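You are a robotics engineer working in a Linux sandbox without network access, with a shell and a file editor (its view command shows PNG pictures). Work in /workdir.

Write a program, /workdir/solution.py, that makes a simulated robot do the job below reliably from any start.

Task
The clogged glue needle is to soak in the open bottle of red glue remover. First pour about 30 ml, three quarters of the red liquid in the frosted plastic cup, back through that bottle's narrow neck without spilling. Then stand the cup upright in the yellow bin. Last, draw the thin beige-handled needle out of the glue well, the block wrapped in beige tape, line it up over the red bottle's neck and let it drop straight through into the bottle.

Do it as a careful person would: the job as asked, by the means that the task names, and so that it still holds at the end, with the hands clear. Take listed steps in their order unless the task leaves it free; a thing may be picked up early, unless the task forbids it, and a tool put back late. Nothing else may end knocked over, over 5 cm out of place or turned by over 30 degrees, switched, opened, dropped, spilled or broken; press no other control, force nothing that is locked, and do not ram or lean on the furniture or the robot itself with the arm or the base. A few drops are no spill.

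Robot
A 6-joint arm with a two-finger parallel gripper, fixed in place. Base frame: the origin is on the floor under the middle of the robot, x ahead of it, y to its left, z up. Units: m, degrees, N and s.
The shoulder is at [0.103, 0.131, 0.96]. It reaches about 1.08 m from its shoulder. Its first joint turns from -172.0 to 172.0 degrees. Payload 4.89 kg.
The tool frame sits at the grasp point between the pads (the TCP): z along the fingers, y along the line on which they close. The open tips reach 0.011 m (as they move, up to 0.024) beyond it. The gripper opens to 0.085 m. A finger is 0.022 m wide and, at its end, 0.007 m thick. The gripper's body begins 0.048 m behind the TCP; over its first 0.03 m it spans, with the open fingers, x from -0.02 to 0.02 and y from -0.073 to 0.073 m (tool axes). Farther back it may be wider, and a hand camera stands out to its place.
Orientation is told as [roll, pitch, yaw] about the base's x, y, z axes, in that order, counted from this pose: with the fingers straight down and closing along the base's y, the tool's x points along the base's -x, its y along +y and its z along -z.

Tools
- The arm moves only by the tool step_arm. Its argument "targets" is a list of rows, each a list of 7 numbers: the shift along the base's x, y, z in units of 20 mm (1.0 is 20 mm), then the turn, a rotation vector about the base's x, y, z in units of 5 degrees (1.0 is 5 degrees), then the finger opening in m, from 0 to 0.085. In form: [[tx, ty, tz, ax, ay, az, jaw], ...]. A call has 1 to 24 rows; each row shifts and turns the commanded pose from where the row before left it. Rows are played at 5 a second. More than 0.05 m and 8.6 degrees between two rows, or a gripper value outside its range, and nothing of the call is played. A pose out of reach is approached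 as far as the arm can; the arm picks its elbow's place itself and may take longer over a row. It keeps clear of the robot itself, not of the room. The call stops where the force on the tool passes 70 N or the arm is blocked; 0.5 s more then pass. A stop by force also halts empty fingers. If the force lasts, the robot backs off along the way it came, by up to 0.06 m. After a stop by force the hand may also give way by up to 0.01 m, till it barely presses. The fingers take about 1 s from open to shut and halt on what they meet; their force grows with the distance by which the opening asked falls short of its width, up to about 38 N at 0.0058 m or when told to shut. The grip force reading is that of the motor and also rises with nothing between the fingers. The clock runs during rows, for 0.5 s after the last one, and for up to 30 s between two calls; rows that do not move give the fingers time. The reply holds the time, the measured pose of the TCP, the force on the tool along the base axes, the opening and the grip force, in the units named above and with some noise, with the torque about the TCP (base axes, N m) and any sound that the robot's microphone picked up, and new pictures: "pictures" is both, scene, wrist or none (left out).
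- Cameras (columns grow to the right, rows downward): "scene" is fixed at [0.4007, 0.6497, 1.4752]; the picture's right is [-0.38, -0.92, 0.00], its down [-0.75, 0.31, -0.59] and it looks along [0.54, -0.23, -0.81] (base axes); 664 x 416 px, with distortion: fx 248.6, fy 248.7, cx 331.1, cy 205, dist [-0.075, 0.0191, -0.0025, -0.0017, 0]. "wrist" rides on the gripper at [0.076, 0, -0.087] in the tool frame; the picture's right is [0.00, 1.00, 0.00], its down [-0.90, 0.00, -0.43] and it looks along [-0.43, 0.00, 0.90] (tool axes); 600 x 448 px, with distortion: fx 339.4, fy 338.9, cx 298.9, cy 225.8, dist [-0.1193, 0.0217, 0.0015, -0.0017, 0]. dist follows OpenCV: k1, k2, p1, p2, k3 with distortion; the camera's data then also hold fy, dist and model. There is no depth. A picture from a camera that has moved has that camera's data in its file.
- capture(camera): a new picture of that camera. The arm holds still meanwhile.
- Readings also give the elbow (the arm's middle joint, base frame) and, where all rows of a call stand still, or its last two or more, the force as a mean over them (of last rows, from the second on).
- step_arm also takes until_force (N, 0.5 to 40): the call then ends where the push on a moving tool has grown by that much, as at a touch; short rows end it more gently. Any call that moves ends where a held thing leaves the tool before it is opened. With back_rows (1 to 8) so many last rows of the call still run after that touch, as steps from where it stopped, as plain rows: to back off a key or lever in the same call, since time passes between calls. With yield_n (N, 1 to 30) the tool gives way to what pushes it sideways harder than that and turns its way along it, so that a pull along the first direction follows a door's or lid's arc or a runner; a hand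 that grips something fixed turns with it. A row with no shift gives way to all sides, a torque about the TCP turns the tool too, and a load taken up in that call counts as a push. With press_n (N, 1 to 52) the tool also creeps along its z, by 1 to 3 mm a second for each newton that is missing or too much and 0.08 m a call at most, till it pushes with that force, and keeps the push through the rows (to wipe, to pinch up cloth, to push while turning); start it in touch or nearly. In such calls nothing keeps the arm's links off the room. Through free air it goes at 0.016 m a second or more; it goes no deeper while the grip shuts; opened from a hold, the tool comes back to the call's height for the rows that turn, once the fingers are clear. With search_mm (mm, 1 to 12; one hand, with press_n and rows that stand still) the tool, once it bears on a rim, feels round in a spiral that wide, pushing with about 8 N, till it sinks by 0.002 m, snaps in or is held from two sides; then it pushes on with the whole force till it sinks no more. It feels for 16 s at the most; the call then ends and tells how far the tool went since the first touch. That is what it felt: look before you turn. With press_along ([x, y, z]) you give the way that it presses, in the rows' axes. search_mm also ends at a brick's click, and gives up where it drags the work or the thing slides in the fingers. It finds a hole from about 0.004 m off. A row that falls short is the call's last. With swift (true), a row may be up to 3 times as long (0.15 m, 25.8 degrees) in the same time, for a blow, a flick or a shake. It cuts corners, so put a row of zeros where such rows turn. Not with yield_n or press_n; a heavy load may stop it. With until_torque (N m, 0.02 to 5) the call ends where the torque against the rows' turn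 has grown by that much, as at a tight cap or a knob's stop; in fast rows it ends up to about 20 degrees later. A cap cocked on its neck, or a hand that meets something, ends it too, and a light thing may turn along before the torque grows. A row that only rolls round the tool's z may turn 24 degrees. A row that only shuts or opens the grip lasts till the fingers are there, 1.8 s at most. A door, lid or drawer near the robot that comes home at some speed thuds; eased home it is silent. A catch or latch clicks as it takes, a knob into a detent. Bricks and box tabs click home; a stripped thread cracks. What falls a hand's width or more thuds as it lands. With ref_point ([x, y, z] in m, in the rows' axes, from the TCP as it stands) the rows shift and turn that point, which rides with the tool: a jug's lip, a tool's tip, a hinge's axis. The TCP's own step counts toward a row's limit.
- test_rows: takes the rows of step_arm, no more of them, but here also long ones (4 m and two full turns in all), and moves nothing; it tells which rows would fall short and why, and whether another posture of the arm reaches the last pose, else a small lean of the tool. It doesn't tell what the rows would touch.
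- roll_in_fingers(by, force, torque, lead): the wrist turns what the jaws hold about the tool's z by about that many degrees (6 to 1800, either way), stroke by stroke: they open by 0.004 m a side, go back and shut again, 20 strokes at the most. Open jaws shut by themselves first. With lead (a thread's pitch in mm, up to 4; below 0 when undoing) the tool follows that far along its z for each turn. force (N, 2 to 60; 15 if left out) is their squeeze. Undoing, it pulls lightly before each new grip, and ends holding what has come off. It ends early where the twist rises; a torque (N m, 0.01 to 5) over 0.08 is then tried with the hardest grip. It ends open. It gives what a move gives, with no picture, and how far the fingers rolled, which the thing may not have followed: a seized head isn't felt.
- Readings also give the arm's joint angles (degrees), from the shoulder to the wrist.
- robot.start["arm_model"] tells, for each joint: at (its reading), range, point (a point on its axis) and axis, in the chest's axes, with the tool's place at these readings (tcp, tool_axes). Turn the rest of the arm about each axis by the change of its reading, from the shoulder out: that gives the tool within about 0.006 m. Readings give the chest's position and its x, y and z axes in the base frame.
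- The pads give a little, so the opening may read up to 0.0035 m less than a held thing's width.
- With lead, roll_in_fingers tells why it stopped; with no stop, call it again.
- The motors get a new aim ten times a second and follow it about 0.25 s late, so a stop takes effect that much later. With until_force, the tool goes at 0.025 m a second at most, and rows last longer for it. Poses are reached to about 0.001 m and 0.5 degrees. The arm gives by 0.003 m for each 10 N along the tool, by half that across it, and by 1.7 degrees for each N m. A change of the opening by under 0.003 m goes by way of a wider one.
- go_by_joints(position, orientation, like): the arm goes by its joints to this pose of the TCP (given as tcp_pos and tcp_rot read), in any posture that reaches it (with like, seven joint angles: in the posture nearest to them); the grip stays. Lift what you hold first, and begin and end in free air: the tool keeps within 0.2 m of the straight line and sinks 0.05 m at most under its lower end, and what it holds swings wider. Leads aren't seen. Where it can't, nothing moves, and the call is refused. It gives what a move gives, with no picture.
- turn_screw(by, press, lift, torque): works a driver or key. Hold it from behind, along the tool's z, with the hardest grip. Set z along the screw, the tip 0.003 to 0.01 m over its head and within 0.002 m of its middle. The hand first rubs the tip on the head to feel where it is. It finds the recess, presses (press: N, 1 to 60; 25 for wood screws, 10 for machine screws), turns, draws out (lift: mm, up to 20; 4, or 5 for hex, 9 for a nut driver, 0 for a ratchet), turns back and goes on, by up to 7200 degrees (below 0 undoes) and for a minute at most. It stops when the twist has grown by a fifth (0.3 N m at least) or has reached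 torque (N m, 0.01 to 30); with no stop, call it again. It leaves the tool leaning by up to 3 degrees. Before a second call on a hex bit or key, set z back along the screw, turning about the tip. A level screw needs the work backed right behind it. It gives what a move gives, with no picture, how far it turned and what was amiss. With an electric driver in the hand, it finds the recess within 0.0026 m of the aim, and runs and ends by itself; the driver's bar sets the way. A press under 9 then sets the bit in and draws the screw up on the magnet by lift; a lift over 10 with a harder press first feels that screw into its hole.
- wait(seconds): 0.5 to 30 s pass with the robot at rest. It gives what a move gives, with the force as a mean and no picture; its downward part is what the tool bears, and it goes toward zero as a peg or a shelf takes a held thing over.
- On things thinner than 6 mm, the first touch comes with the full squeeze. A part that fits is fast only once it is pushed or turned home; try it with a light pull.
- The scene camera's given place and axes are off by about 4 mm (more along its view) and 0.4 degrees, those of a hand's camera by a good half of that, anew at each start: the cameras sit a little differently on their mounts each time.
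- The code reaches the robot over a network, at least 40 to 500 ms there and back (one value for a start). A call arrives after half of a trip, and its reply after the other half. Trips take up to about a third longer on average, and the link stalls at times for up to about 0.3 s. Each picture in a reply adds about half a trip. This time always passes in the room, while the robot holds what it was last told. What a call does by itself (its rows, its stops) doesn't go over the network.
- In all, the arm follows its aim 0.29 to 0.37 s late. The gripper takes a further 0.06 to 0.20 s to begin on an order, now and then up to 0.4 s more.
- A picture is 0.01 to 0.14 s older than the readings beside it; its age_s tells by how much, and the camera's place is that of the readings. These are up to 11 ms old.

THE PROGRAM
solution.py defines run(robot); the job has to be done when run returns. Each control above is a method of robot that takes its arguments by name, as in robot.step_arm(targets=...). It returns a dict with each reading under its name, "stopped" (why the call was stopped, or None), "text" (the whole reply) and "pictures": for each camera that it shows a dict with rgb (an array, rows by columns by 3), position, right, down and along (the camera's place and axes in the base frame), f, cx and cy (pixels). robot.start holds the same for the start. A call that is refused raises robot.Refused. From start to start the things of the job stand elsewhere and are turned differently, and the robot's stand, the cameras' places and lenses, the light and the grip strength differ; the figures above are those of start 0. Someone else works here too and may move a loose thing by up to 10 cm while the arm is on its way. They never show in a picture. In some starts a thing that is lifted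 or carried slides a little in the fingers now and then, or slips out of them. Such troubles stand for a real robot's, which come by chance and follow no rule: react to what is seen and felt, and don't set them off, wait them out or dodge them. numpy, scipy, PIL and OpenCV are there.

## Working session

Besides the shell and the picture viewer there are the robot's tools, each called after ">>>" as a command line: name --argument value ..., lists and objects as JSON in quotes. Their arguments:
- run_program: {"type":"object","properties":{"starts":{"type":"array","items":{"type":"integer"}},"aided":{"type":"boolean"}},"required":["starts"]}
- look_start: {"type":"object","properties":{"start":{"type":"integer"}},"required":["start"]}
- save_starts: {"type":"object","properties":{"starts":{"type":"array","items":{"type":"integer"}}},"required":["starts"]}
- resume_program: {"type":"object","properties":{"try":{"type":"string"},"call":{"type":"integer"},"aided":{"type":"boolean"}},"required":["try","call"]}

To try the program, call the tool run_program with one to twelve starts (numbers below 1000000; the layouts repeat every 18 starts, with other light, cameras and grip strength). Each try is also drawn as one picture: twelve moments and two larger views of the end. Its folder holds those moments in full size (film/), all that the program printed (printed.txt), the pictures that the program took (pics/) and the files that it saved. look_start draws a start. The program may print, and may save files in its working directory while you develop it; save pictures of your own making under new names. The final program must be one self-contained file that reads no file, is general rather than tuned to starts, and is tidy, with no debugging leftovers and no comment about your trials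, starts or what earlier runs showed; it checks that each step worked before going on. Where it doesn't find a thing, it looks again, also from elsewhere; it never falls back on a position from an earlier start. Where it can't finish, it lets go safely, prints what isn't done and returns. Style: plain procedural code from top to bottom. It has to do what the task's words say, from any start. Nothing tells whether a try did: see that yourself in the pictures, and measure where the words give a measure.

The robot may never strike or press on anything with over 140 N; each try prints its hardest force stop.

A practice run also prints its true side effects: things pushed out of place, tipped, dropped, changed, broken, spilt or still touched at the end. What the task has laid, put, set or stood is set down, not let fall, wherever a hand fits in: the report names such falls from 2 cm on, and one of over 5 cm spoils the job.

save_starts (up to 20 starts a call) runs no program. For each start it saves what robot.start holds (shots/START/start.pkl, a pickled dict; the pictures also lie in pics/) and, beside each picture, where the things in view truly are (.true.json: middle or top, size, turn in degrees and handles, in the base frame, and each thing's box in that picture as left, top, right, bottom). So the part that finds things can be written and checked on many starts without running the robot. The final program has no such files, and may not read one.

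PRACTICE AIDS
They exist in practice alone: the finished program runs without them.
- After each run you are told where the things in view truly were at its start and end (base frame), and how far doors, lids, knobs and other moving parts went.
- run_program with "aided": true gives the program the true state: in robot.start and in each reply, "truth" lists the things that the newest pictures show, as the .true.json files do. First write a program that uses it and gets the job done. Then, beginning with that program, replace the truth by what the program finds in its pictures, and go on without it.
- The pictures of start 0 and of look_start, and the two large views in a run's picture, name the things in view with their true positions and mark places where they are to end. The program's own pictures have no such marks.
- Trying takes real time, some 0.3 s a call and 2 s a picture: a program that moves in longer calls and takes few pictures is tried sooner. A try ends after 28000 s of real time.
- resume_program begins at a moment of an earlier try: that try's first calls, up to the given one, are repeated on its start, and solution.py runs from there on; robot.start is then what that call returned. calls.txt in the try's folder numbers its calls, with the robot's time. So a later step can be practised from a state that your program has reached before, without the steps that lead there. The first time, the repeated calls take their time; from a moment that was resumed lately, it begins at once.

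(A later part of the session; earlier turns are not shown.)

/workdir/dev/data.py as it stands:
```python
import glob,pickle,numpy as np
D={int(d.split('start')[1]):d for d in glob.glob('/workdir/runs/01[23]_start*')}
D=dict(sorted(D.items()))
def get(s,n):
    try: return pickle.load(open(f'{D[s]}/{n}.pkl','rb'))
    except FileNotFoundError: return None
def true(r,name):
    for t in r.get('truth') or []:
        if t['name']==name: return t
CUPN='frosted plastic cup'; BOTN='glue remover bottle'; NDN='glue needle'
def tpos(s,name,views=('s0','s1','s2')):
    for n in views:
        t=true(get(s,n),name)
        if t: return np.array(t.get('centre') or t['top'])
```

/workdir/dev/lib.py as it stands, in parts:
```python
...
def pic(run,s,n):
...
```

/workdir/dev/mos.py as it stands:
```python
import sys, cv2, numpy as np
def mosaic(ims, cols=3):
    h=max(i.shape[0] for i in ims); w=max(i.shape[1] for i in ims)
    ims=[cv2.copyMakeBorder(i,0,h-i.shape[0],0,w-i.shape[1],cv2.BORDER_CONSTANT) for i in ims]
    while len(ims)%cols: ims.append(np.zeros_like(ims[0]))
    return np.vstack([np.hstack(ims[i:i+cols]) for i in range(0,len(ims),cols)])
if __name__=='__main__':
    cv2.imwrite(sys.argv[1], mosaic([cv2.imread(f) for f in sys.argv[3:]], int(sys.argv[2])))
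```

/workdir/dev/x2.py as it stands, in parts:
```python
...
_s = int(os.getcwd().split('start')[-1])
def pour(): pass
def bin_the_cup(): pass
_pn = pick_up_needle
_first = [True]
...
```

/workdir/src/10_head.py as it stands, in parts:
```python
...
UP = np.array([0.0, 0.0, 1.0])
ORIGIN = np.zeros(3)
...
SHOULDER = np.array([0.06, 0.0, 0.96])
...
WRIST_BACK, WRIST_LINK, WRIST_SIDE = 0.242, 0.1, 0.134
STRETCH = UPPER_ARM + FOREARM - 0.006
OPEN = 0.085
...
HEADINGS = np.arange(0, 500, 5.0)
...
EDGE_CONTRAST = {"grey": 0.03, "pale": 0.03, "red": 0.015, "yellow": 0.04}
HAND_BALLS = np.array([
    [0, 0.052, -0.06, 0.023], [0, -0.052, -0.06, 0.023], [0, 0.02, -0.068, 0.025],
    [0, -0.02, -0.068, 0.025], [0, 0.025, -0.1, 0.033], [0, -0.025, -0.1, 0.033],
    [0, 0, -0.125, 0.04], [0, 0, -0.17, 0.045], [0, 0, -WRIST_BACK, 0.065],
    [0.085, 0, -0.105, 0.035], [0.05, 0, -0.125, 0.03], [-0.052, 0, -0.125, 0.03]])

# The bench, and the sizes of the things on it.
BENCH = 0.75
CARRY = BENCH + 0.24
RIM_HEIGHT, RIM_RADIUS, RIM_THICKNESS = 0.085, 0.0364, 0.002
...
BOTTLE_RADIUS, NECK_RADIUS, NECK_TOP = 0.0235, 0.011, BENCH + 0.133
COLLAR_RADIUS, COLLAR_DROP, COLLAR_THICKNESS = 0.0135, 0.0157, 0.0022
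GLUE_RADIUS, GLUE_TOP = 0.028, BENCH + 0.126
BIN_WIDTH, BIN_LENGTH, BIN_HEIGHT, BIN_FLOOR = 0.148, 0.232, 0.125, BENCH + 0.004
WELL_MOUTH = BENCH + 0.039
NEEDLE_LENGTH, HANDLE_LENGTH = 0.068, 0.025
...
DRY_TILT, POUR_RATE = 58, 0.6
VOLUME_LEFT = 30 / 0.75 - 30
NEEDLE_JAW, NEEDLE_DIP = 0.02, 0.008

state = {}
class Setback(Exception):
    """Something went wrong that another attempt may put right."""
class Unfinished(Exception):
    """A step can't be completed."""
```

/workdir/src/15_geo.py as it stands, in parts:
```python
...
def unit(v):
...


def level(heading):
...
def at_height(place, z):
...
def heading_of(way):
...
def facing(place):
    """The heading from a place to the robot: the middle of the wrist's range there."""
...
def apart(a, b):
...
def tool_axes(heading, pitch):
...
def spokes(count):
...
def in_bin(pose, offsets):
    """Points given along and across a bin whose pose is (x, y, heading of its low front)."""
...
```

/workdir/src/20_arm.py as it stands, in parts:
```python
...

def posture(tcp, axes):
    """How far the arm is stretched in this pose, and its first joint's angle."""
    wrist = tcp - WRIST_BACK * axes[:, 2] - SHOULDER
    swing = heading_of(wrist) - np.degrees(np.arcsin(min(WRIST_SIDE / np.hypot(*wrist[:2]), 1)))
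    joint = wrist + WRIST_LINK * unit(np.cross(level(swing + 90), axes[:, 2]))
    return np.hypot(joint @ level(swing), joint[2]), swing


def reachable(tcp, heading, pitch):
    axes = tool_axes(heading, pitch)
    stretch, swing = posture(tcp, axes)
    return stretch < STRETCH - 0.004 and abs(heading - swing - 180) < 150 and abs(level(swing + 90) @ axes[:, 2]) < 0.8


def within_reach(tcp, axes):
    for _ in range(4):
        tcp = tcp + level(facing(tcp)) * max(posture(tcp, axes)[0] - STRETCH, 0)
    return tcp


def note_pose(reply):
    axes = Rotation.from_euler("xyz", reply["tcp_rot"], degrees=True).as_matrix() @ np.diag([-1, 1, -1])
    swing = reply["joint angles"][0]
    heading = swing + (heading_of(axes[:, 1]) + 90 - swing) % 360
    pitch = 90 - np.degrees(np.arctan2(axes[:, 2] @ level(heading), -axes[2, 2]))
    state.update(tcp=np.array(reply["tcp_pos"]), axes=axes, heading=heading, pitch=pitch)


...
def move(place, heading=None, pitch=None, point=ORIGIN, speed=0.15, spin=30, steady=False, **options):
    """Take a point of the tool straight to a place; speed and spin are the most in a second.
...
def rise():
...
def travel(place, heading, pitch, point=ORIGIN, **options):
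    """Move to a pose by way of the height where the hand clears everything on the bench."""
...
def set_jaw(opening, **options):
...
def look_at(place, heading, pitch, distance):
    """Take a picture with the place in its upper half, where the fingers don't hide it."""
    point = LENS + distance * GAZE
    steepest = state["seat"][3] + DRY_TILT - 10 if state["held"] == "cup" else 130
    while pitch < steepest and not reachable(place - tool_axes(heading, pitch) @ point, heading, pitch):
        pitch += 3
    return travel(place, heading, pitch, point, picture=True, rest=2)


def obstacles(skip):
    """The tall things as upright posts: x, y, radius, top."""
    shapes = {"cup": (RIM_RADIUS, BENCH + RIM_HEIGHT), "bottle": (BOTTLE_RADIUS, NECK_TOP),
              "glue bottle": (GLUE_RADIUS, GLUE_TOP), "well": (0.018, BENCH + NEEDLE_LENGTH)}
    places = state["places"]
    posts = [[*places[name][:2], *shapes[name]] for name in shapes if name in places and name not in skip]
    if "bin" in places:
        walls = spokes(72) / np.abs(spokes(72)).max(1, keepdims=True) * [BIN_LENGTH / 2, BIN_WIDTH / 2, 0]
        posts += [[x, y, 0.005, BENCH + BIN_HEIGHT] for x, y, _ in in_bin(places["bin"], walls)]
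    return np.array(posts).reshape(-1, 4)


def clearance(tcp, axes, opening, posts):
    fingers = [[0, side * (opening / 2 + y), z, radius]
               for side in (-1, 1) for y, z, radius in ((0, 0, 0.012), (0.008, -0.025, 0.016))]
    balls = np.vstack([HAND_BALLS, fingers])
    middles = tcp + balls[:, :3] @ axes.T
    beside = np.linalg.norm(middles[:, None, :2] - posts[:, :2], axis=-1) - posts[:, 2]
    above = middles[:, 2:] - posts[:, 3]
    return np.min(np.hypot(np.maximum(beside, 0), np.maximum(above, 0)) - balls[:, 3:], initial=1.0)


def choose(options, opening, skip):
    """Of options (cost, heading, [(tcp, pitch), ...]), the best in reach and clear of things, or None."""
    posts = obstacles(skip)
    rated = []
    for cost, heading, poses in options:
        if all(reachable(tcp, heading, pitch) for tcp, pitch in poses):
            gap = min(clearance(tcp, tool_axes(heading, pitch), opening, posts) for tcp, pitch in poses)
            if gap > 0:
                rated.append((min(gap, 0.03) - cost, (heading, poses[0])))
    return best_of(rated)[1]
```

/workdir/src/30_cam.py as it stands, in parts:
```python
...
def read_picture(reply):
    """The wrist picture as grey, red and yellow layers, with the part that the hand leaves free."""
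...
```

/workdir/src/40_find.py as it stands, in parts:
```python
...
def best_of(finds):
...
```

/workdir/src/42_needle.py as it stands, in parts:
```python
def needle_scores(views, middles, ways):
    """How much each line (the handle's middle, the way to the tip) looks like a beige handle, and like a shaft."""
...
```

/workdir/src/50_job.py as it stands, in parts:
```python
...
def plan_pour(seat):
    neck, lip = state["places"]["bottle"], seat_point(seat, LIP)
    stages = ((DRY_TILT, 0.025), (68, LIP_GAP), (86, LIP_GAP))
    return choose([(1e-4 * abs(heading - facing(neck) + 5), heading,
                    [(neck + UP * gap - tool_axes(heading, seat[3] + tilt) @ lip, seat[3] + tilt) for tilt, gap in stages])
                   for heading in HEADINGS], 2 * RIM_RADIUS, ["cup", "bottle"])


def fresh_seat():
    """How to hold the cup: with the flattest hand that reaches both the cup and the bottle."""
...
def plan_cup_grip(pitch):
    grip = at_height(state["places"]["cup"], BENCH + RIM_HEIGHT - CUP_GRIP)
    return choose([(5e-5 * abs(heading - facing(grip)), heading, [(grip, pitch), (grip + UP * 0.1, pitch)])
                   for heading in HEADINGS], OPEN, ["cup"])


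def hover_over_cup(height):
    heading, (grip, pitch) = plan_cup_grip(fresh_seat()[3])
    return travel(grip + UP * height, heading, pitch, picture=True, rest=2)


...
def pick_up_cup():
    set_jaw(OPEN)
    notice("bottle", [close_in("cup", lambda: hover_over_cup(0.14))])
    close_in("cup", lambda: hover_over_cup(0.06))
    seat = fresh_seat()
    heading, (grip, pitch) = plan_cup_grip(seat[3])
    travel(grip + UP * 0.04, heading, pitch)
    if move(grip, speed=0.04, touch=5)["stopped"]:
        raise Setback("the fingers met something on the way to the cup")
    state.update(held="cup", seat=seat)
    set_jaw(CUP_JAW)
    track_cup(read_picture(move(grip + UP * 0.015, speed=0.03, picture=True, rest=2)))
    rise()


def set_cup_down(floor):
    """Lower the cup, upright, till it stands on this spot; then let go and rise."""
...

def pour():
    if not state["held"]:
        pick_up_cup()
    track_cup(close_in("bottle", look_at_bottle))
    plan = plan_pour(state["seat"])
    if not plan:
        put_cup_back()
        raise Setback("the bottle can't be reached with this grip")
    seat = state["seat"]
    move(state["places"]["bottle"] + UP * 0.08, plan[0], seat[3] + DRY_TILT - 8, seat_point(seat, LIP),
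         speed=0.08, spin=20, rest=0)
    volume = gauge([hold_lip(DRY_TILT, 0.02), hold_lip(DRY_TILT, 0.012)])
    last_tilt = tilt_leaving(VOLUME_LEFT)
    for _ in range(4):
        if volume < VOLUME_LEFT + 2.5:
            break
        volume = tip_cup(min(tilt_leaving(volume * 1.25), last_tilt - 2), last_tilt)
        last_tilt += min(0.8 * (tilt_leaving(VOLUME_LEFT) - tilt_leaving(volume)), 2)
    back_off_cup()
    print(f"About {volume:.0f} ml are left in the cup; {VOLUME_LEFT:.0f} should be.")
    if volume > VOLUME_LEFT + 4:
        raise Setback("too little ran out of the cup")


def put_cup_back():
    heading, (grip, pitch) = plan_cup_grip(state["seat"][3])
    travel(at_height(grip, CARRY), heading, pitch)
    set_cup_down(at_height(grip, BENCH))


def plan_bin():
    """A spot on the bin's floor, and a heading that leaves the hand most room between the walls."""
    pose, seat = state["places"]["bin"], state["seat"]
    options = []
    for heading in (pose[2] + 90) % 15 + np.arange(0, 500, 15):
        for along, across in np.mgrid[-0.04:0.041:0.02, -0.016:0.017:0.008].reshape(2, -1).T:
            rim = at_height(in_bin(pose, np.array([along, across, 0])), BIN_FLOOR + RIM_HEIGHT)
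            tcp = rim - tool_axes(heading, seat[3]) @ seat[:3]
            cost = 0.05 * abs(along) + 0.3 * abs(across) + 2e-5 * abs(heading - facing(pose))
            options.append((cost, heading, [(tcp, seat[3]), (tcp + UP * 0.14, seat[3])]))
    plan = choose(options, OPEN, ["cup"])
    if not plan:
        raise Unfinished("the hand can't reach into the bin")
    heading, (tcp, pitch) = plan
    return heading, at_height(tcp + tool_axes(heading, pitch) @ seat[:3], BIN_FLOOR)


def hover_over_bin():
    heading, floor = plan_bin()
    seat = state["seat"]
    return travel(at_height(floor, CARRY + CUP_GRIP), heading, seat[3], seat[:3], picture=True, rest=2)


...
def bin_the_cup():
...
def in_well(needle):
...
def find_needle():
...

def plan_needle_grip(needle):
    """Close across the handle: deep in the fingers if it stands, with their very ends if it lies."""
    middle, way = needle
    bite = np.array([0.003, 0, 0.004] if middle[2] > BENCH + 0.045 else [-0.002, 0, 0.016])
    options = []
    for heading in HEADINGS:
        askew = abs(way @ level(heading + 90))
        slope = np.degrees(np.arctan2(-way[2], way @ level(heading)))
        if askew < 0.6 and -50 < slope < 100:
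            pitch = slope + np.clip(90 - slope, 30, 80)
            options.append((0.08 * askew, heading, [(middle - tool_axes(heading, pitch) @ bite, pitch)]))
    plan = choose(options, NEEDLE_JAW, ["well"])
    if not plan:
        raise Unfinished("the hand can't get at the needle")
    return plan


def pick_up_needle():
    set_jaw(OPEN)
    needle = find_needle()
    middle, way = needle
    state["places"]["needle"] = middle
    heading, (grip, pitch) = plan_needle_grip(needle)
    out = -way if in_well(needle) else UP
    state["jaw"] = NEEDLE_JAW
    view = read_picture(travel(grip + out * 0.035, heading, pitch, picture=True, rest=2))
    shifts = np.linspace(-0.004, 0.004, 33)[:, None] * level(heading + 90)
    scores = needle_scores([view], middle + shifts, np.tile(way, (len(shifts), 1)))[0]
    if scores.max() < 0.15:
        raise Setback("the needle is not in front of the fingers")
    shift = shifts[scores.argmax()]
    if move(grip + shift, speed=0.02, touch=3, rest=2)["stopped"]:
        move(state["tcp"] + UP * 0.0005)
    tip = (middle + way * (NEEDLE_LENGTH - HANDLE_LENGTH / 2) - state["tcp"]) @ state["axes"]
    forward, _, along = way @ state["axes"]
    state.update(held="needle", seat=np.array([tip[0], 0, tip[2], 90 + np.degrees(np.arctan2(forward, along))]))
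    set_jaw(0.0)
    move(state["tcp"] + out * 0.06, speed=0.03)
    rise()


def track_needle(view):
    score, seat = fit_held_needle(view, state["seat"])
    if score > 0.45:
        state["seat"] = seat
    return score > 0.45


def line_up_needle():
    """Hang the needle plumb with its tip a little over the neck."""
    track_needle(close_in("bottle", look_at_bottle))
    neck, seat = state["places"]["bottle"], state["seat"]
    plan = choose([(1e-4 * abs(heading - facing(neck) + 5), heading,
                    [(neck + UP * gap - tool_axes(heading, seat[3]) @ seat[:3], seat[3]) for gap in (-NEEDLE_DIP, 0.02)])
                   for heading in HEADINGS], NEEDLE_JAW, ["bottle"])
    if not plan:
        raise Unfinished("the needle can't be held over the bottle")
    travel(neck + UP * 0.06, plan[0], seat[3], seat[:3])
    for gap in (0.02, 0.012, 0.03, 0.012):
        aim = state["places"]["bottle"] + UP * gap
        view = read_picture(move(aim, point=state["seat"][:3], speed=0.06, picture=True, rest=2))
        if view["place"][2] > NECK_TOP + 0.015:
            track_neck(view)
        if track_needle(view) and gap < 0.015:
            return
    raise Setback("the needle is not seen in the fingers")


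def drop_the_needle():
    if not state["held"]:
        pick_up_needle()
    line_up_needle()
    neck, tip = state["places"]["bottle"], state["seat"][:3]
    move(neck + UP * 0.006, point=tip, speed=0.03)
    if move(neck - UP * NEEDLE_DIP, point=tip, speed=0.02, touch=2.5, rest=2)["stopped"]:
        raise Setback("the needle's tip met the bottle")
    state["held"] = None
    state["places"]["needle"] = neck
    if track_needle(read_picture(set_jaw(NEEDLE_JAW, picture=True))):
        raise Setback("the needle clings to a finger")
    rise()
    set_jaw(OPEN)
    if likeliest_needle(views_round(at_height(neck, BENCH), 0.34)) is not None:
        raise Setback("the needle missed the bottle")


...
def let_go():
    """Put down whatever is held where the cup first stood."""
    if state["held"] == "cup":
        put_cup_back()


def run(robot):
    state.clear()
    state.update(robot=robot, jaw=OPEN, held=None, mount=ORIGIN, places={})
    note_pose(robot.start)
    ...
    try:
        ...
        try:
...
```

```bash
cd /workdir && cp -r src /tmp/src_bak1 && python3 - <<'E'
import re
def sub(f,a,b):
    s=open(f).read(); assert s.count(a)==1,(f,a,s.count(a)); open(f,'w').write(s.replace(a,b))
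def between(f,a,b,new):
    s=open(f).read(); i=s.index(a); j=s.index(b,i) if b else len(s); open(f,'w').write(s[:i]+new+s[j:])
H='src/10_head.py';A='src/20_arm.py';J='src/50_job.py'
between(H,'HAND_BALLS','\n# The bench','''HAND_BALLS = np.array([
    [0, 0.02, -0.068, 0.025], [0, -0.02, -0.068, 0.025], [0, 0.025, -0.1, 0.033], [0, -0.025, -0.1, 0.033],
    [0, 0, -0.125, 0.04], [0, 0, -0.17, 0.045], [0, 0, -WRIST_BACK, 0.065],
    [0.085, 0, -0.105, 0.035], [0.05, 0, -0.125, 0.03], [-0.052, 0, -0.125, 0.03]])
''')
sub(H,'NEEDLE_JAW, NEEDLE_DIP = 0.02, 0.008','NEEDLE_JAW, NARROW_JAW, NEEDLE_DIP = 0.02, 0.011, 0.008')
between(A,'def posture','def note_pose','''def posture(tcp, axes):
    """The first joint's angle in this pose, where the forearm ends, and how far the arm is stretched."""
    wrist = tcp - WRIST_BACK * axes[:, 2] - SHOULDER
    swing = heading_of(wrist) - np.degrees(np.arcsin(min(WRIST_SIDE / np.hypot(*wrist[:2]), 1)))
    joint = wrist + WRIST_LINK * unit(np.cross(level(swing + 90), axes[:, 2])) - WRIST_SIDE * level(swing + 90)
    return swing, SHOULDER + joint, np.linalg.norm(joint)


def reachable(tcp, heading, pitch):
    axes = tool_axes(heading, pitch)
    swing, joint, stretch = posture(tcp, axes)
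    return (stretch < STRETCH - 0.004 and joint[2] > BENCH + 0.11
            and abs(heading - swing - 180) < 150 and abs(level(swing + 90) @ axes[:, 2]) < 0.8)


def within_reach(tcp, axes):
    for _ in range(4):
        tcp = tcp + level(facing(tcp)) * max(posture(tcp, axes)[2] - STRETCH, 0)
    return tcp


''')
between(A,'def obstacles',None,'''def obstacles(skip):
    """The things on the bench as upright posts: x, y, radius, top."""
    shapes = [("cup", RIM_RADIUS, BENCH + RIM_HEIGHT), ("well", 0.018, WELL_MOUTH),
              ("bottle", BOTTLE_RADIUS, NECK_TOP - 0.025), ("bottle", COLLAR_RADIUS, NECK_TOP),
              ("glue bottle", GLUE_RADIUS, GLUE_TOP - 0.02), ("glue bottle", 0.016, GLUE_TOP)]
    places = state["places"]
    if "needle" not in places:
        shapes.append(("well", 0.018, BENCH + NEEDLE_LENGTH))
    posts = [[*places[name][:2], radius, top] for name, radius, top in shapes if name in places and name not in skip]
    if "bin" in places:
        walls = spokes(72) / np.abs(spokes(72)).max(1, keepdims=True) * [BIN_LENGTH / 2, BIN_WIDTH / 2, 0]
        posts += [[x, y, 0.005, BENCH + BIN_HEIGHT] for x, y, _ in in_bin(places["bin"], walls)]
    return np.array(posts).reshape(-1, 4)


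def clearance(tcp, axes, opening, posts):
    """The least gap between the posts and the hand and wrist, which are taken as balls."""
    finger = np.array([[0, opening / 2, 0, 0.012], [0, opening / 2 + 0.008, -0.025, 0.016],
                       [0, 0.0435 + opening / 10, -0.06, 0.023]])
    balls = np.vstack([HAND_BALLS, finger, finger * [1, -1, 1, 1]])
    balls[:, :3] = tcp + balls[:, :3] @ axes.T
    swing, joint, _ = posture(tcp, axes)
    balls = np.vstack([balls, [*joint, 0.055], [*joint + WRIST_SIDE * level(swing + 90), 0.055]])
    beside = np.linalg.norm(balls[:, None, :2] - posts[:, :2], axis=-1) - posts[:, 2]
    above = balls[:, 2:3] - posts[:, 3]
    return np.min(np.hypot(np.maximum(beside, 0), np.maximum(above, 0)) - balls[:, 3:], initial=1.0)


def choose(options, opening, skip):
    """Of options (cost, [(tcp, heading, pitch), ...]) in reach and clear of things, the best one's first pose."""
    posts = obstacles(skip)
    rated = []
    for cost, poses in options:
        if all(reachable(*pose) for pose in poses):
            gap = min(clearance(tcp, tool_axes(heading, pitch), opening, posts) for tcp, heading, pitch in poses)
            if gap > 0:
                rated.append((min(gap, 0.03) - cost, poses[0]))
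    return best_of(rated)[1]


def pose_with(point, place, heading, pitch):
    """The pose that has this point of the tool at this place."""
    return place - tool_axes(heading, pitch) @ point, heading, pitch
''')
sub(A,'not reachable(place - tool_axes(heading, pitch) @ point, heading, pitch)','not reachable(*pose_with(point, place, heading, pitch))')
sub(J,'''    return choose([(1e-4 * abs(heading - facing(neck) + 5), heading,
                    [(neck + UP * gap - tool_axes(heading, seat[3] + tilt) @ lip, seat[3] + tilt) for tilt, gap in stages])''',
'''    return choose([(1e-4 * abs(heading - facing(neck) + 5),
                    [pose_with(lip, neck + UP * gap, heading, seat[3] + tilt) for tilt, gap in stages])''')
sub(J,'''    return choose([(5e-5 * abs(heading - facing(grip)), heading, [(grip, pitch), (grip + UP * 0.1, pitch)])''',
'''    return choose([(5e-5 * abs(heading - facing(grip)), [(grip + UP * lift, heading, pitch) for lift in (0, 0.1)])''')
sub(J,'heading, (grip, pitch) = plan_cup_grip(fresh_seat()[3])','grip, heading, pitch = plan_cup_grip(fresh_seat()[3])')
sub(J,'heading, (grip, pitch) = plan_cup_grip(seat[3])','grip, heading, pitch = plan_cup_grip(seat[3])')
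sub(J,'''    state.update(held="cup", seat=seat)
''','''    state.update(held="cup", seat=seat)
    state["places"]["free spot"] = at_height(grip, BENCH)
''')
between(J,'def put_cup_back','def hover_over_bin','''def put_cup_back():
    plan = plan_cup_grip(state["seat"][3])
    if not plan:
        raise Unfinished("the cup's old place can't be reached")
    grip, heading, pitch = plan
    travel(at_height(grip, CARRY), heading, pitch)
    set_cup_down(at_height(grip, BENCH))


def plan_bin():
    """A spot on the bin's floor, and a heading that leaves the hand most room between the walls."""
    pose, seat = state["places"]["bin"], state["seat"]
    options = []
    for heading in (pose[2] + 90) % 15 + np.arange(0, 500, 15):
        for along, across in np.mgrid[-0.04:0.041:0.02, -0.016:0.017:0.008].reshape(2, -1).T:
            rim = at_height(in_bin(pose, np.array([along, across, 0])), BIN_FLOOR + RIM_HEIGHT)
            cost = 0.05 * abs(along) + 0.3 * abs(across) + 2e-5 * abs(heading - facing(pose))
            options.append((cost, [pose_with(seat[:3], rim + UP * lift, heading, seat[3]) for lift in (0, 0.14)]))
    plan = choose(options, OPEN, ["cup"])
    if not plan:
        raise Unfinished("the hand can't reach into the bin")
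    tcp, heading, pitch = plan
    return heading, at_height(tcp + tool_axes(heading, pitch) @ seat[:3], BIN_FLOOR)


''')
between(J,'def plan_needle_grip','def track_needle','''def plan_needle_grip(needle):
    """Close across the handle: deep in the fingers if it stands, with their very ends if it lies."""
    middle, way = needle
    stands = middle[2] > BENCH + 0.045
    bite = np.array([0.003, 0, 0.004] if stands else [0, 0, 0.016])
    options = []
    for heading in HEADINGS:
        askew = abs(way @ level(heading + 90))
        slope = np.degrees(np.arctan2(-way[2], way @ level(heading)))
        best = slope + np.clip(90 - slope, 30, 80)
        spent = sum(abs(heading - old) < 15 for place, old in state["tried"] if apart(place, middle) < 0.01)
        for pitch in [best] if stands else [np.clip(best, 55, 120), 80, 90, 100]:
            if askew < 0.72 and 50 < pitch < 130:
                cost = 0.06 * askew + 4e-4 * min(abs(pitch - best), 50) + 0.02 * spent
                options.append((cost, [pose_with(bite, middle, heading, pitch)]))
    plan = choose(options, NEEDLE_JAW, ["well"])
    if not plan:
        raise Unfinished("the hand can't get at the needle")
    return plan


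def pick_up_needle():
    set_jaw(OPEN)
    needle = find_needle()
    middle, way = needle
    grip, heading, pitch = plan_needle_grip(needle)
    state["places"]["needle"] = middle
    state["tried"].append((middle, heading))
    across = level(heading + 90)
    out, state["jaw"] = (-way, NEEDLE_JAW) if in_well(needle) else (UP, NARROW_JAW + 0.025 * abs(way @ across))
    view = read_picture(travel(grip + out * 0.035, heading, pitch, picture=True, rest=2))
    shifts = np.linspace(-0.004, 0.004, 33)[:, None] * across
    scores = needle_scores([view], middle + shifts, np.tile(way, (len(shifts), 1)))[0]
    if scores.max() < 0.15:
        raise Setback("the needle is not in front of the fingers")
    if move(grip + shifts[scores.argmax()], speed=0.02, touch=3, rest=2)["stopped"]:
        move(state["tcp"] + UP * 0.0005)
    tip = (middle + way * (NEEDLE_LENGTH - HANDLE_LENGTH / 2) - state["tcp"]) @ state["axes"]
    forward, _, along = way @ state["axes"]
    state.update(held="needle", seat=np.array([tip[0], 0, tip[2], 90 + np.degrees(np.arctan2(forward, along))]))
    set_jaw(0.0)
    move(state["tcp"] + out * 0.06, speed=0.03)
    rise()


def lay_needle_down():
    """Lay the needle where the cup stood, turned so that the hand can take it up well."""
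    spot, seat = state["places"]["free spot"], state["seat"]
    options = []
    for heading in HEADINGS:
        tcp = spot - level(heading) * (NEEDLE_LENGTH - HANDLE_LENGTH) / 2 + UP * 0.018
        for about in [0] if seat[3] > 90 else [-180, 180]:
            options.append((0, [(tcp, heading + about, (seat[3] - 90) % 180), (tcp, heading, 80)]))
    plan = choose(options, NEEDLE_JAW, [])
    if not plan:
        raise Unfinished("there is no room to lay the needle down")
    tcp, heading, pitch = plan
    travel(tcp + UP * 0.05, heading, pitch)
    if move(tcp, speed=0.02, touch=3)["stopped"]:
        move(state["tcp"] + UP * 0.001)
    state["held"] = None
    state["places"]["needle"] = spot
    set_jaw(NARROW_JAW)
    rise()


def plan_drop():
    neck, seat = state["places"]["bottle"], state["seat"]
    return seat[3] > 100 and choose(
        [(1e-4 * abs(heading - facing(neck) + 5),
          [pose_with(seat[:3], neck + UP * gap, heading, seat[3]) for gap in (-NEEDLE_DIP, 0.02)])
         for heading in HEADINGS], NEEDLE_JAW, ["bottle"])


''')
between(J,'    neck, seat = state["places"]["bottle"], state["seat"]\n    plan = choose','    for gap in (0.02, 0.012','''    plan = plan_drop()
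    if not plan:
        lay_needle_down()
        raise Setback("the needle can't be held over the bottle with this grip")
    _, heading, pitch = plan
    travel(state["places"]["bottle"] + UP * 0.06, heading, pitch, state["seat"][:3])
''')
sub(J,'plan[0], seat[3] + DRY_TILT - 8','plan[1], seat[3] + DRY_TILT - 8')
sub(J,'''        raise Setback("the needle clings to a finger")''','''        state["held"] = "needle"
        set_jaw(0.0)
        raise Setback("the needle clings to a finger")''')
sub(J,'''    """Put down whatever is held where the cup first stood."""
    if state["held"] == "cup":
        put_cup_back()
''','''    """Put down whatever is held, where the cup was taken from."""
    if state["held"] == "cup":
        put_cup_back()
    if state["held"] == "needle":
        lay_needle_down()
''')
sub(J,'mount=ORIGIN, places={})','mount=ORIGIN, places={}, tried=[])')
E
cat > dev/t_g.py <<'E'
from lib import *
import re
for s in range(12):
    r=pic(17,s,11); state['tried']=[]
    l=[x for x in open(f'/workdir/runs/017_start{s}/log.txt') if 'likeliest' in x][1]
    n=np.array(l.split('[')[1].split(']')[0].split(),float).reshape(2,3)
    state['places'].pop('cup')
    posts=obstacles(['well']); h0=heading_of(n[1])%360
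    t=time.time()
    try: tcp,h,p=plan_needle_grip(n); print(s,round(h0),h,round(p),round(1000*clearance(tcp,tool_axes(h,p),.02,posts)),round(time.time()-t,2))
    except Unfinished as e: print(s,e)
E
cd dev; python3 t_g.py
```

```text
0 297 300.0 80 25 0.04
1 246 245.0 100 39 0.04
2 249 245.0 100 28 0.04
3 306 310.0 80 13 0.04
4 267 275.0 100 1 0.04
5 252 255.0 77 25 0.04
6 254 90.0 55 25 0.04
7 173 175.0 110 78 0.02
8 250 250.0 100 21 0.04
9 222 220.0 100 26 0.04
10 the hand can't get at the needle
11 257 85.0 55 2 0.03
```

```bash
cd /workdir && cat > dev/ed.py <<'E'
def sub(f,a,b):
    s=open(f).read(); assert s.count(a)==1,(f,a,s.count(a)); open(f,'w').write(s.replace(a,b))
def between(f,a,b,new):
    s=open(f).read(); i=s.index(a); j=s.index(b,i) if b else len(s); open(f,'w').write(s[:i]+new+s[j:])
H='src/10_head.py';G='src/15_geo.py';A='src/20_arm.py';C='src/30_cam.py';F='src/40_find.py';N='src/42_needle.py';D='src/45_held.py';J='src/50_job.py'
E
python3 - <<'E'
exec(open('dev/ed.py').read())
sub(A,'("well", 0.018, WELL_MOUTH),','("well", 0.018, BENCH + NEEDLE_LENGTH),')
sub(A,'''    if "needle" not in places:
        shapes.append(("well", 0.018, BENCH + NEEDLE_LENGTH))
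''','')
sub(J,'''        for pitch in [best] if stands else [np.clip(best, 55, 120), 80, 90, 100]:
            if askew < 0.72 and 50 < pitch < 130:''','''        for pitch in [best] if stands else [best, 80, 90, 100]:
            if askew < 0.72 and 55 < pitch < 130:''')
sub(J,'choose(options, NEEDLE_JAW, [])','choose(options, NEEDLE_JAW, ["well"])')
sub('dev/x2.py','def pour(): pass\ndef bin_the_cup(): pass\n','def pour():\n    if not state["held"]: pick_up_cup()\n')
E
./build.sh dev/rec.py dev/x2.py; cd dev; python3 t_g.py
```

```text
1214 solution.py
0 297 300.0 80 25 0.04
1 246 245.0 100 39 0.03
2 249 245.0 100 28 0.03
3 306 310.0 80 13 0.04
4 267 275.0 100 1 0.03
5 252 255.0 77 25 0.03
6 254 275.0 100 3 0.03
7 173 175.0 110 78 0.02
8 250 250.0 100 21 0.03
9 222 220.0 100 26 0.03
10 the hand can't get at the needle
11 the hand can't get at the needle
```

>>> run_program --starts '[0,1,2,4,6,8,9,13,14,15]' --aided true

```text
start 0: the program ran to its end; ended at 220 s after 75 calls; force stops 0; side effects: none; picture: runs/018_start0/film.png
truly, at the start (base frame, m): frosted plastic cup middle [0.497, 0.601, 0.793], turned -27.0 degrees; glue remover bottle middle [0.568, 0.781, 0.816], turned -6.0 degrees; reject bin top [0.83, 0.198, 0.754], turned -26.0 degrees
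truly, at the end (base frame, m): frosted plastic cup middle [0.829, 0.196, 0.797], turned -105.0 degrees; glue remover bottle middle [0.568, 0.781, 0.816], turned -6.0 degrees; lid middle [0.689, 0.617, 0.868], turned 115.0 degrees; lid middle [0.636, 0.849, 0.758], turned -45.0 degrees; glue bottle middle [0.689, 0.617, 0.811], turned 115.0 degrees; tank hull middle [0.314, 0.734, 0.759], turned 35.0 degrees; spare wheel middle [0.658, 0.542, 0.751], turned -45.0 degrees; spare wheel middle [0.691, 0.543, 0.753], turned -45.0 degrees; hatch cover middle [0.675, 0.52, 0.752], turned -5.0 degrees; hatch cover middle [0.688, 0.52, 0.755], turned 25.0 degrees; domed cream lid middle [0.76, 0.561, 0.779], turned -45.0 degrees; spare wheel middle [0.689, 0.521, 0.753], turned -45.0 degrees; wheel dish middle [0.697, 0.515, 0.757], turned -45.0 degrees; armour plate middle [0.71, 0.526, 0.752], turned -5.0 degrees; hand cream pot middle [0.76, 0.561, 0.759], turned -45.0 degrees; hair tie middle [0.761, 0.558, 0.752]
truly, parts that move: tweezer arm turns from 0 (shut) to 6 (open) degrees: -0 at the start, -0 to -0 on the way, -0 at the end
Trying again: the needle is not in the fingers.
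Done.

start 1: the program ran to its end; ended at 328 s after 123 calls; force stops 0; side effects: none; picture: runs/018_start1/film.png
truly, at the start (base frame, m): frosted plastic cup middle [0.543, 0.652, 0.793], turned 138.0 degrees; glue remover bottle middle [0.742, 0.697, 0.816], turned -67.0 degrees; glue needle middle [0.583, 0.52, 0.788], turned -44.0 degrees
truly, at the end (base frame, m): frosted plastic cup middle [0.856, 0.179, 0.797], turned -6.0 degrees; glue remover bottle middle [0.742, 0.697, 0.816], turned -67.0 degrees; glue needle middle [0.659, 0.762, 0.752], turned 57.0 degrees; lid middle [0.69, 0.617, 0.868], turned 115.0 degrees; glue bottle middle [0.69, 0.617, 0.811], turned 115.0 degrees; domed cream lid middle [0.76, 0.56, 0.779], turned -45.0 degrees; spare wheel middle [0.658, 0.542, 0.751], turned -45.0 degrees; spare wheel middle [0.692, 0.543, 0.753], turned -45.0 degrees; hand cream pot middle [0.76, 0.56, 0.759], turned -45.0 degrees; hatch cover middle [0.688, 0.52, 0.755], turned 25.0 degrees; hatch cover middle [0.675, 0.52, 0.752], turned -5.0 degrees; spare wheel middle [0.689, 0.52, 0.753], turned -45.0 degrees; armour plate middle [0.711, 0.526, 0.752], turned -5.0 degrees; hair tie middle [0.761, 0.558, 0.752]; taped glue well middle [0.585, 0.514, 0.769], turned -45.0 degrees; wheel dish middle [0.697, 0.515, 0.757], turned -45.0 degrees
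truly, parts that move: tweezer arm turns from 0 (shut) to 6 (open) degrees: -0 at the start, -0 to -0 on the way, -0 at the end
Trying again: the needle is not in the fingers.
Trying again: the needle is not in the fingers.
Trying again: the needle is not in the fingers.
Trying again: the needle is not in the fingers.
Trying again: the needle is not in front of the fingers.
Stopped: the hand can't get at the needle. Not done: drop the needle into the bottle.

start 2: the program ran to its end; ended at 349 s after 121 calls; force stops 0; side effects: none; picture: runs/018_start2/film.png
truly, at the start (base frame, m): frosted plastic cup middle [0.42, 0.758, 0.793], turned -1.0 degrees; glue remover bottle middle [0.327, 0.582, 0.816], turned -80.0 degrees; reject bin top [0.775, 0.16, 0.754], turned -68.0 degrees; glue needle middle [0.512, 0.52, 0.788], turned -44.0 degrees
truly, at the end (base frame, m): frosted plastic cup middle [0.774, 0.159, 0.797], turned -71.0 degrees; glue remover bottle middle [0.327, 0.582, 0.816], turned -80.0 degrees; glue needle middle [0.278, 0.579, 0.753], turned 155.0 degrees; tank hull middle [0.366, 0.462, 0.762], turned -58.0 degrees; tweezer arm middle [0.446, 0.364, 0.757], turned to -0.0 degrees (shut 0.0, open 6.0); steel tweezers middle [0.453, 0.367, 0.757], turned 123.0 degrees; hook dish middle [0.512, 0.424, 0.757], turned -45.0 degrees; black dipping cap middle [0.46, 0.493, 0.754], turned -45.0 degrees; armour plate middle [0.394, 0.547, 0.751], turned 5.0 degrees; taped glue well middle [0.514, 0.514, 0.769], turned -45.0 degrees; plate dish middle [0.611, 0.422, 0.757], turned -45.0 degrees; lid middle [0.619, 0.617, 0.868], turned 115.0 degrees; hatch dish middle [0.641, 0.329, 0.757], turned -45.0 degrees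; wheel dish middle [0.627, 0.515, 0.757], turned -45.0 degrees; glue bottle middle [0.619, 0.617, 0.811], turned 115.0 degrees
truly, parts that move: tweezer arm turns from 0 (shut) to 6 (open) degrees: -0 at the start, -0 to -0 on the way, -0 at the end; counting scale tare button slides from 0 (shut) to 2 (open) mm: -0 at the start, -0 to -0 on the way, -0 at the end
Trying again: the needle is not in the fingers.
Trying again: the needle is not in the fingers.
Trying again: the needle missed the bottle.
Stopped: the hand can't get at the needle. Not done: drop the needle into the bottle.

start 4: the program ran to its end; ended at 150 s after 55 calls; force stops 0; side effects: none; picture: runs/018_start4/film.png
truly, at the start (base frame, m): frosted plastic cup middle [0.394, 0.763, 0.793], turned 0.0 degrees; glue remover bottle middle [0.57, 0.74, 0.816], turned -131.0 degrees; reject bin top [0.843, 0.258, 0.754], turned -23.0 degrees; glue needle middle [0.512, 0.52, 0.788], turned -44.0 degrees
truly, at the end (base frame, m): frosted plastic cup middle [0.843, 0.258, 0.797], turned 38.0 degrees; glue remover bottle middle [0.57, 0.74, 0.816], turned -131.0 degrees; glue needle middle [0.558, 0.649, 0.752], turned -23.0 degrees; lid middle [0.619, 0.617, 0.868], turned 115.0 degrees; taped glue well middle [0.513, 0.515, 0.769], turned -45.0 degrees; black dipping cap middle [0.46, 0.493, 0.754], turned -45.0 degrees; hook dish middle [0.512, 0.424, 0.757], turned -45.0 degrees; glue bottle middle [0.619, 0.617, 0.811], turned 115.0 degrees; hatch cover middle [0.588, 0.487, 0.751], turned 15.0 degrees; spare wheel middle [0.587, 0.542, 0.751], turned -45.0 degrees; hatch cover middle [0.6, 0.507, 0.752], turned -45.0 degrees; hatch cover middle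 [0.604, 0.52, 0.752], turned -5.0 degrees; armour plate middle [0.394, 0.547, 0.751], turned 5.0 degrees; hatch cover middle [0.614, 0.498, 0.755], turned 155.0 degrees; stowage box middle [0.61, 0.488, 0.753], turned -45.0 degrees; hatch cover middle [0.617, 0.52, 0.755], turned 25.0 degrees
truly, parts that move: tweezer arm turns from 0 (shut) to 6 (open) degrees: -0 at the start, -0 to -0 on the way, -0 at the end; counting scale tare button slides from 0 (shut) to 2 (open) mm: -0 at the start, -0 to -0 on the way, -0 at the end
Trying again: the needle is not in the fingers.
Stopped: the hand can't get at the needle. Not done: drop the needle into the bottle.

start 6: the program ran to its end; ended at 348 s after 122 calls; force stops 0; side effects: none; picture: runs/018_start6/film.png
truly, at the start (base frame, m): frosted plastic cup middle [0.334, 0.687, 0.793], turned -87.0 degrees; glue remover bottle middle [0.465, 0.677, 0.816], turned -77.0 degrees; reject bin top [0.728, 0.245, 0.756], turned -55.0 degrees; glue needle middle [0.512, 0.591, 0.788], turned -44.0 degrees; steel tweezers middle [0.453, 0.438, 0.757], turned 123.0 degrees; tweezer arm middle [0.446, 0.435, 0.757], turned to -0.0 degrees (shut 0.0, open 6.0)
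truly, at the end (base frame, m): frosted plastic cup middle [0.73, 0.243, 0.799], turned 148.0 degrees; glue remover bottle middle [0.465, 0.677, 0.816], turned -77.0 degrees; glue needle middle [0.394, 0.736, 0.752], turned -11.0 degrees; armour plate middle [0.394, 0.618, 0.751], turned 5.0 degrees; tank hull middle [0.366, 0.533, 0.762], turned -58.0 degrees; black dipping cap middle [0.46, 0.564, 0.754], turned -45.0 degrees; tank hull middle [0.244, 0.805, 0.759], turned 35.0 degrees; taped glue well middle [0.514, 0.586, 0.769], turned -44.0 degrees; hook dish middle [0.512, 0.494, 0.757], turned -45.0 degrees; tweezer arm middle [0.446, 0.435, 0.757], turned to -0.0 degrees (shut 0.0, open 6.0); glue bottle middle [0.619, 0.687, 0.811], turned 115.0 degrees; spare wheel middle [0.587, 0.613, 0.751], turned -45.0 degrees; steel tweezers middle [0.453, 0.438, 0.757], turned 123.0 degrees; hatch cover middle [0.588, 0.557, 0.751], turned 15.0 degrees; hatch cover middle [0.6, 0.578, 0.752], turned -45.0 degrees; hatch cover middle [0.605, 0.591, 0.752], turned -5.0 degrees
truly, parts that move: tweezer arm turns from 0 (shut) to 6 (open) degrees: -0 at the start, -0 to -0 on the way, -0 at the end; counting scale tare button slides from 0 (shut) to 2 (open) mm: -0 at the start, -0 to -0 on the way, -0 at the end
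Trying again: the needle is not in the fingers.
Trying again: the needle is not in the fingers.
Trying again: stopped in row 4: the held thing left the tool; the commanded pose is now the measured one.
Trying again: the needle is not in the fingers.
Trying again: stopped in row 5: the held thing left the tool; the commanded pose is now the measured one.
Trying again: the needle can't be held over the bottle with this grip.
Trying again: the needle is not in front of the fingers.
Stopped: it failed each time. Not done: drop the needle into the bottle.

start 8: the program ran to its end; ended at 403 s after 122 calls; force stops 0; side effects: none; picture: runs/018_start8/film.png
truly, at the start (base frame, m): frosted plastic cup middle [0.324, 0.764, 0.793], turned 63.0 degrees; glue remover bottle middle [0.45, 0.774, 0.816], turned -147.0 degrees; reject bin top [0.742, 0.119, 0.754], turned -139.0 degrees; glue needle middle [0.476, 0.485, 0.788], turned -44.0 degrees; lid middle [0.583, 0.582, 0.868], turned 115.0 degrees; hook dish middle [0.476, 0.388, 0.757], turned -45.0 degrees; steel tweezers middle [0.417, 0.332, 0.757], turned 123.0 degrees; tweezer arm middle [0.41, 0.329, 0.757], turned to -0.0 degrees (shut 0.0, open 6.0); plate dish middle [0.575, 0.387, 0.757], turned -45.0 degrees; taped glue well middle [0.479, 0.479, 0.769], turned -45.0 degrees; black dipping cap middle [0.424, 0.458, 0.754], turned -45.0 degrees; tank hull middle [0.331, 0.427, 0.762], turned -58.0 degrees; hatch dish middle [0.605, 0.294, 0.757], turned -45.0 degrees; glue bottle middle [0.583, 0.582, 0.811], turned 115.0 degrees; wheel dish middle [0.591, 0.48, 0.757], turned -45.0 degrees; spare wheel middle [0.552, 0.507, 0.751], turned -45.0 degrees
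truly, at the end (base frame, m): frosted plastic cup middle [0.743, 0.116, 0.797], turned 15.0 degrees; glue remover bottle middle [0.45, 0.774, 0.816], turned -147.0 degrees; lid middle [0.583, 0.582, 0.868], turned 115.0 degrees; lid middle [0.53, 0.813, 0.758], turned -45.0 degrees; glue bottle middle [0.583, 0.582, 0.811], turned 115.0 degrees; tank hull middle [0.208, 0.699, 0.759], turned 35.0 degrees; taped glue well middle [0.48, 0.478, 0.769], turned -45.0 degrees; black dipping cap middle [0.424, 0.458, 0.754], turned -45.0 degrees; domed cream lid middle [0.654, 0.525, 0.779], turned -45.0 degrees; wheel dish middle [0.591, 0.48, 0.757], turned -45.0 degrees; hair tie middle [0.655, 0.523, 0.752]; bag of spare wheels middle [0.699, 0.584, 0.754]; tank hull middle [0.331, 0.427, 0.762], turned -58.0 degrees; hook dish middle [0.476, 0.388, 0.757], turned -45.0 degrees; plate dish middle [0.575, 0.387, 0.757], turned -45.0 degrees
truly, parts that move: tweezer arm turns from 0 (shut) to 6 (open) degrees: -0 at the start, -0 to -0 on the way, -0 at the end; dial turns from 0 (shut) to 355 (open) degrees: 0 at the start, 0 to 0 on the way, 0 at the end; counting scale tare button slides from 0 (shut) to 2 (open) mm: -0 at the start, -0 to -0 on the way, -0 at the end
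Trying again: the needle is not in the fingers.
Trying again: the needle is not in the fingers.
Trying again: the needle can't be held over the bottle with this grip.
Done.

start 9: the program ran to its end; ended at 250 s after 91 calls; force stops 0; side effects: none; picture: runs/018_start9/film.png
truly, at the start (base frame, m): frosted plastic cup middle [0.331, 0.827, 0.793], turned -167.0 degrees; glue remover bottle middle [0.381, 0.935, 0.816], turned -106.0 degrees; glue needle middle [0.476, 0.556, 0.788], turned -44.0 degrees; tweezer arm middle [0.41, 0.4, 0.757], turned to -0.0 degrees (shut 0.0, open 6.0); steel tweezers middle [0.417, 0.403, 0.757], turned 123.0 degrees
truly, at the end (base frame, m): frosted plastic cup middle [0.796, 0.263, 0.797], turned 28.0 degrees; glue remover bottle middle [0.381, 0.935, 0.816], turned -106.0 degrees; glue needle middle [0.411, 0.921, 0.752], turned 112.0 degrees; lid middle [0.583, 0.652, 0.868], turned 115.0 degrees; glue bottle middle [0.583, 0.652, 0.811], turned 115.0 degrees; taped glue well middle [0.472, 0.549, 0.769], turned -47.0 degrees; spare wheel middle [0.552, 0.578, 0.751], turned -45.0 degrees; black dipping cap middle [0.424, 0.529, 0.754], turned -45.0 degrees; spare wheel middle [0.585, 0.578, 0.753], turned -45.0 degrees; hatch cover middle [0.569, 0.556, 0.752], turned -5.0 degrees; hatch cover middle [0.582, 0.555, 0.755], turned 25.0 degrees; hatch cover middle [0.565, 0.543, 0.752], turned -45.0 degrees; spare wheel middle [0.583, 0.556, 0.753], turned -45.0 degrees; wheel dish middle [0.591, 0.55, 0.757], turned -45.0 degrees; hatch cover middle [0.552, 0.522, 0.751], turned 15.0 degrees; hatch cover middle [0.579, 0.534, 0.755], turned 155.0 degrees
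truly, parts that move: tweezer arm turns from 0 (shut) to 6 (open) degrees: -0 at the start, -0 to -0 on the way, -0 at the end; dial turns from 0 (shut) to 355 (open) degrees: 0 at the start, 0 to 0 on the way, 0 at the end; counting scale tare button slides from 0 (shut) to 2 (open) mm: -0 at the start, -0 to -0 on the way, -0 at the end
Trying again: the needle is not in the fingers.
Trying again: the needle is not in the fingers.
Trying again: the needle is not in the fingers.
Stopped: the hand can't get at the needle. Not done: drop the needle into the bottle.

start 13: the program ran to its end; ended at 415 s after 152 calls; force stops 0; side effects: none; picture: runs/018_start13/film.png
truly, at the start (base frame, m): frosted plastic cup middle [0.44, 0.765, 0.793], turned -175.0 degrees; glue remover bottle middle [0.391, 0.853, 0.816], turned 129.0 degrees
truly, at the end (base frame, m): frosted plastic cup middle [0.854, 0.27, 0.797], turned -74.0 degrees; glue remover bottle middle [0.391, 0.853, 0.816], turned 129.0 degrees; glue needle middle [0.442, 0.764, 0.752], turned -100.0 degrees; glue bottle middle [0.654, 0.652, 0.811], turned 115.0 degrees; tank hull middle [0.279, 0.769, 0.759], turned 35.0 degrees; lid middle [0.601, 0.884, 0.758], turned -45.0 degrees; armour plate middle [0.429, 0.583, 0.751], turned 5.0 degrees; taped glue well middle [0.546, 0.548, 0.769], turned -46.0 degrees; black dipping cap middle [0.495, 0.529, 0.754], turned -45.0 degrees; spare wheel middle [0.622, 0.578, 0.751], turned -45.0 degrees; tank hull middle [0.401, 0.498, 0.762], turned -58.0 degrees; wheel dish middle [0.662, 0.55, 0.757], turned -45.0 degrees; hook dish middle [0.547, 0.459, 0.757], turned -45.0 degrees; plate dish middle [0.646, 0.458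, 0.757], turned -45.0 degrees; tweezer arm middle [0.481, 0.4, 0.757], turned to -0.0 degrees (shut 0.0, open 6.0); steel tweezers middle [0.488, 0.403, 0.757], turned 123.0 degrees
truly, parts that move: tweezer arm turns from 0 (shut) to 6 (open) degrees: -0 at the start, -0 to -0 on the way, -0 at the end
Trying again: the needle is not in the fingers.
Trying again: the needle is not in the fingers.
Trying again: the needle is not in the fingers.
Trying again: stopped in row 5: the held thing left the tool; the commanded pose is now the measured one.
Trying again: the needle can't be held over the bottle with this grip.
Trying again: the needle is not in the fingers.
Trying again: the needle can't be held over the bottle with this grip.
Stopped: it failed each time. Not done: drop the needle into the bottle.

start 14: the program ran to its end; ended at 386 s after 125 calls; force stops 0; side effects: none; picture: runs/018_start14/film.png
truly, at the start (base frame, m): frosted plastic cup middle [0.337, 0.663, 0.793], turned 91.0 degrees; glue remover bottle middle [0.407, 0.849, 0.816], turned -49.0 degrees; reject bin top [0.836, 0.232, 0.754], turned -133.0 degrees; glue needle middle [0.512, 0.52, 0.788], turned -44.0 degrees; tweezer arm middle [0.446, 0.364, 0.757], turned to -0.0 degrees (shut 0.0, open 6.0); steel tweezers middle [0.453, 0.367, 0.757], turned 123.0 degrees; tank hull middle [0.366, 0.462, 0.762], turned -58.0 degrees; hook dish middle [0.512, 0.424, 0.757], turned -45.0 degrees; black dipping cap middle [0.46, 0.493, 0.754], turned -45.0 degrees; hatch dish middle [0.641, 0.329, 0.757], turned -45.0 degrees; taped glue well middle [0.514, 0.514, 0.769], turned -45.0 degrees; plate dish middle [0.611, 0.422, 0.757], turned -45.0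 degrees
truly, at the end (base frame, m): frosted plastic cup middle [0.835, 0.231, 0.797], turned -107.0 degrees; glue remover bottle middle [0.407, 0.849, 0.816], turned -49.0 degrees; reject bin top [0.836, 0.232, 0.754], turned -133.0 degrees; tank hull middle [0.244, 0.734, 0.759], turned 35.0 degrees; lid middle [0.566, 0.849, 0.758], turned -45.0 degrees; glue bottle middle [0.619, 0.617, 0.811], turned 115.0 degrees; taped glue well middle [0.514, 0.513, 0.769], turned -45.0 degrees; black dipping cap middle [0.46, 0.493, 0.754], turned -45.0 degrees; tank hull middle [0.366, 0.462, 0.762], turned -58.0 degrees
truly, parts that move: tweezer arm turns from 0 (shut) to 6 (open) degrees: -0 at the start, -0 to -0 on the way, -0 at the end; counting scale tare button slides from 0 (shut) to 2 (open) mm: -0 at the start, -0 to -0 on the way, -0 at the end; dial turns from 0 (shut) to 355 (open) degrees: 0 at the start, 0 to 0 on the way, 0 at the end
Trying again: the needle is not in the fingers.
Trying again: the needle can't be held over the bottle with this grip.
Trying again: the needle is not in the fingers.
Trying again: stopped in row 4: the held thing left the tool; the commanded pose is now the measured one.
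Done.

start 15: the program ran to its end; ended at 217 s after 75 calls; force stops 0; side effects: none; picture: runs/018_start15/film.png
truly, at the start (base frame, m): frosted plastic cup middle [0.412, 0.703, 0.793], turned -29.0 degrees; glue remover bottle middle [0.297, 0.605, 0.816], turned 151.0 degrees; reject bin top [0.835, 0.234, 0.754], turned 34.0 degrees; glue needle middle [0.477, 0.485, 0.788], turned -44.0 degrees; tweezer arm middle [0.411, 0.329, 0.757], turned to -0.0 degrees (shut 0.0, open 6.0); tank hull middle [0.331, 0.427, 0.762], turned -58.0 degrees; steel tweezers middle [0.417, 0.332, 0.757], turned 123.0 degrees; hook dish middle [0.477, 0.388, 0.757], turned -45.0 degrees; black dipping cap middle [0.425, 0.458, 0.754], turned -45.0 degrees; armour plate middle [0.359, 0.512, 0.751], turned 5.0 degrees; taped glue well middle [0.479, 0.479, 0.769], turned -45.0 degrees
truly, at the end (base frame, m): frosted plastic cup middle [0.846, 0.216, 0.797], turned 119.0 degrees; glue remover bottle middle [0.297, 0.605, 0.816], turned 151.0 degrees; reject bin top [0.835, 0.234, 0.754], turned 34.0 degrees; armour plate middle [0.359, 0.512, 0.751], turned 5.0 degrees; tank hull middle [0.331, 0.427, 0.762], turned -58.0 degrees; tank hull middle [0.209, 0.699, 0.759], turned 35.0 degrees; black dipping cap middle [0.425, 0.458, 0.754], turned -45.0 degrees; taped glue well middle [0.476, 0.477, 0.769], turned -47.0 degrees; lid middle [0.584, 0.581, 0.868], turned 115.0 degrees; tow hook middle [0.449, 0.397, 0.754], turned -130.0 degrees; tow hook middle [0.45, 0.39, 0.754], turned -159.0 degrees; tow hook middle [0.457, 0.393, 0.754], turned -156.0 degrees; tow hook middle [0.45, 0.381, 0.754], turned -1.0 degrees; tow hook middle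 [0.466, 0.398, 0.752], turned 91.0 degrees; tow hook middle [0.46, 0.382, 0.754], turned -125.0 degrees; tow hook middle [0.465, 0.387, 0.754], turned -164.0 degrees
truly, parts that move: tweezer arm turns from 0 (shut) to 6 (open) degrees: -0 at the start, -0 to -0 on the way, -0 at the end
Trying again: the needle is not in the fingers.
Done.
```

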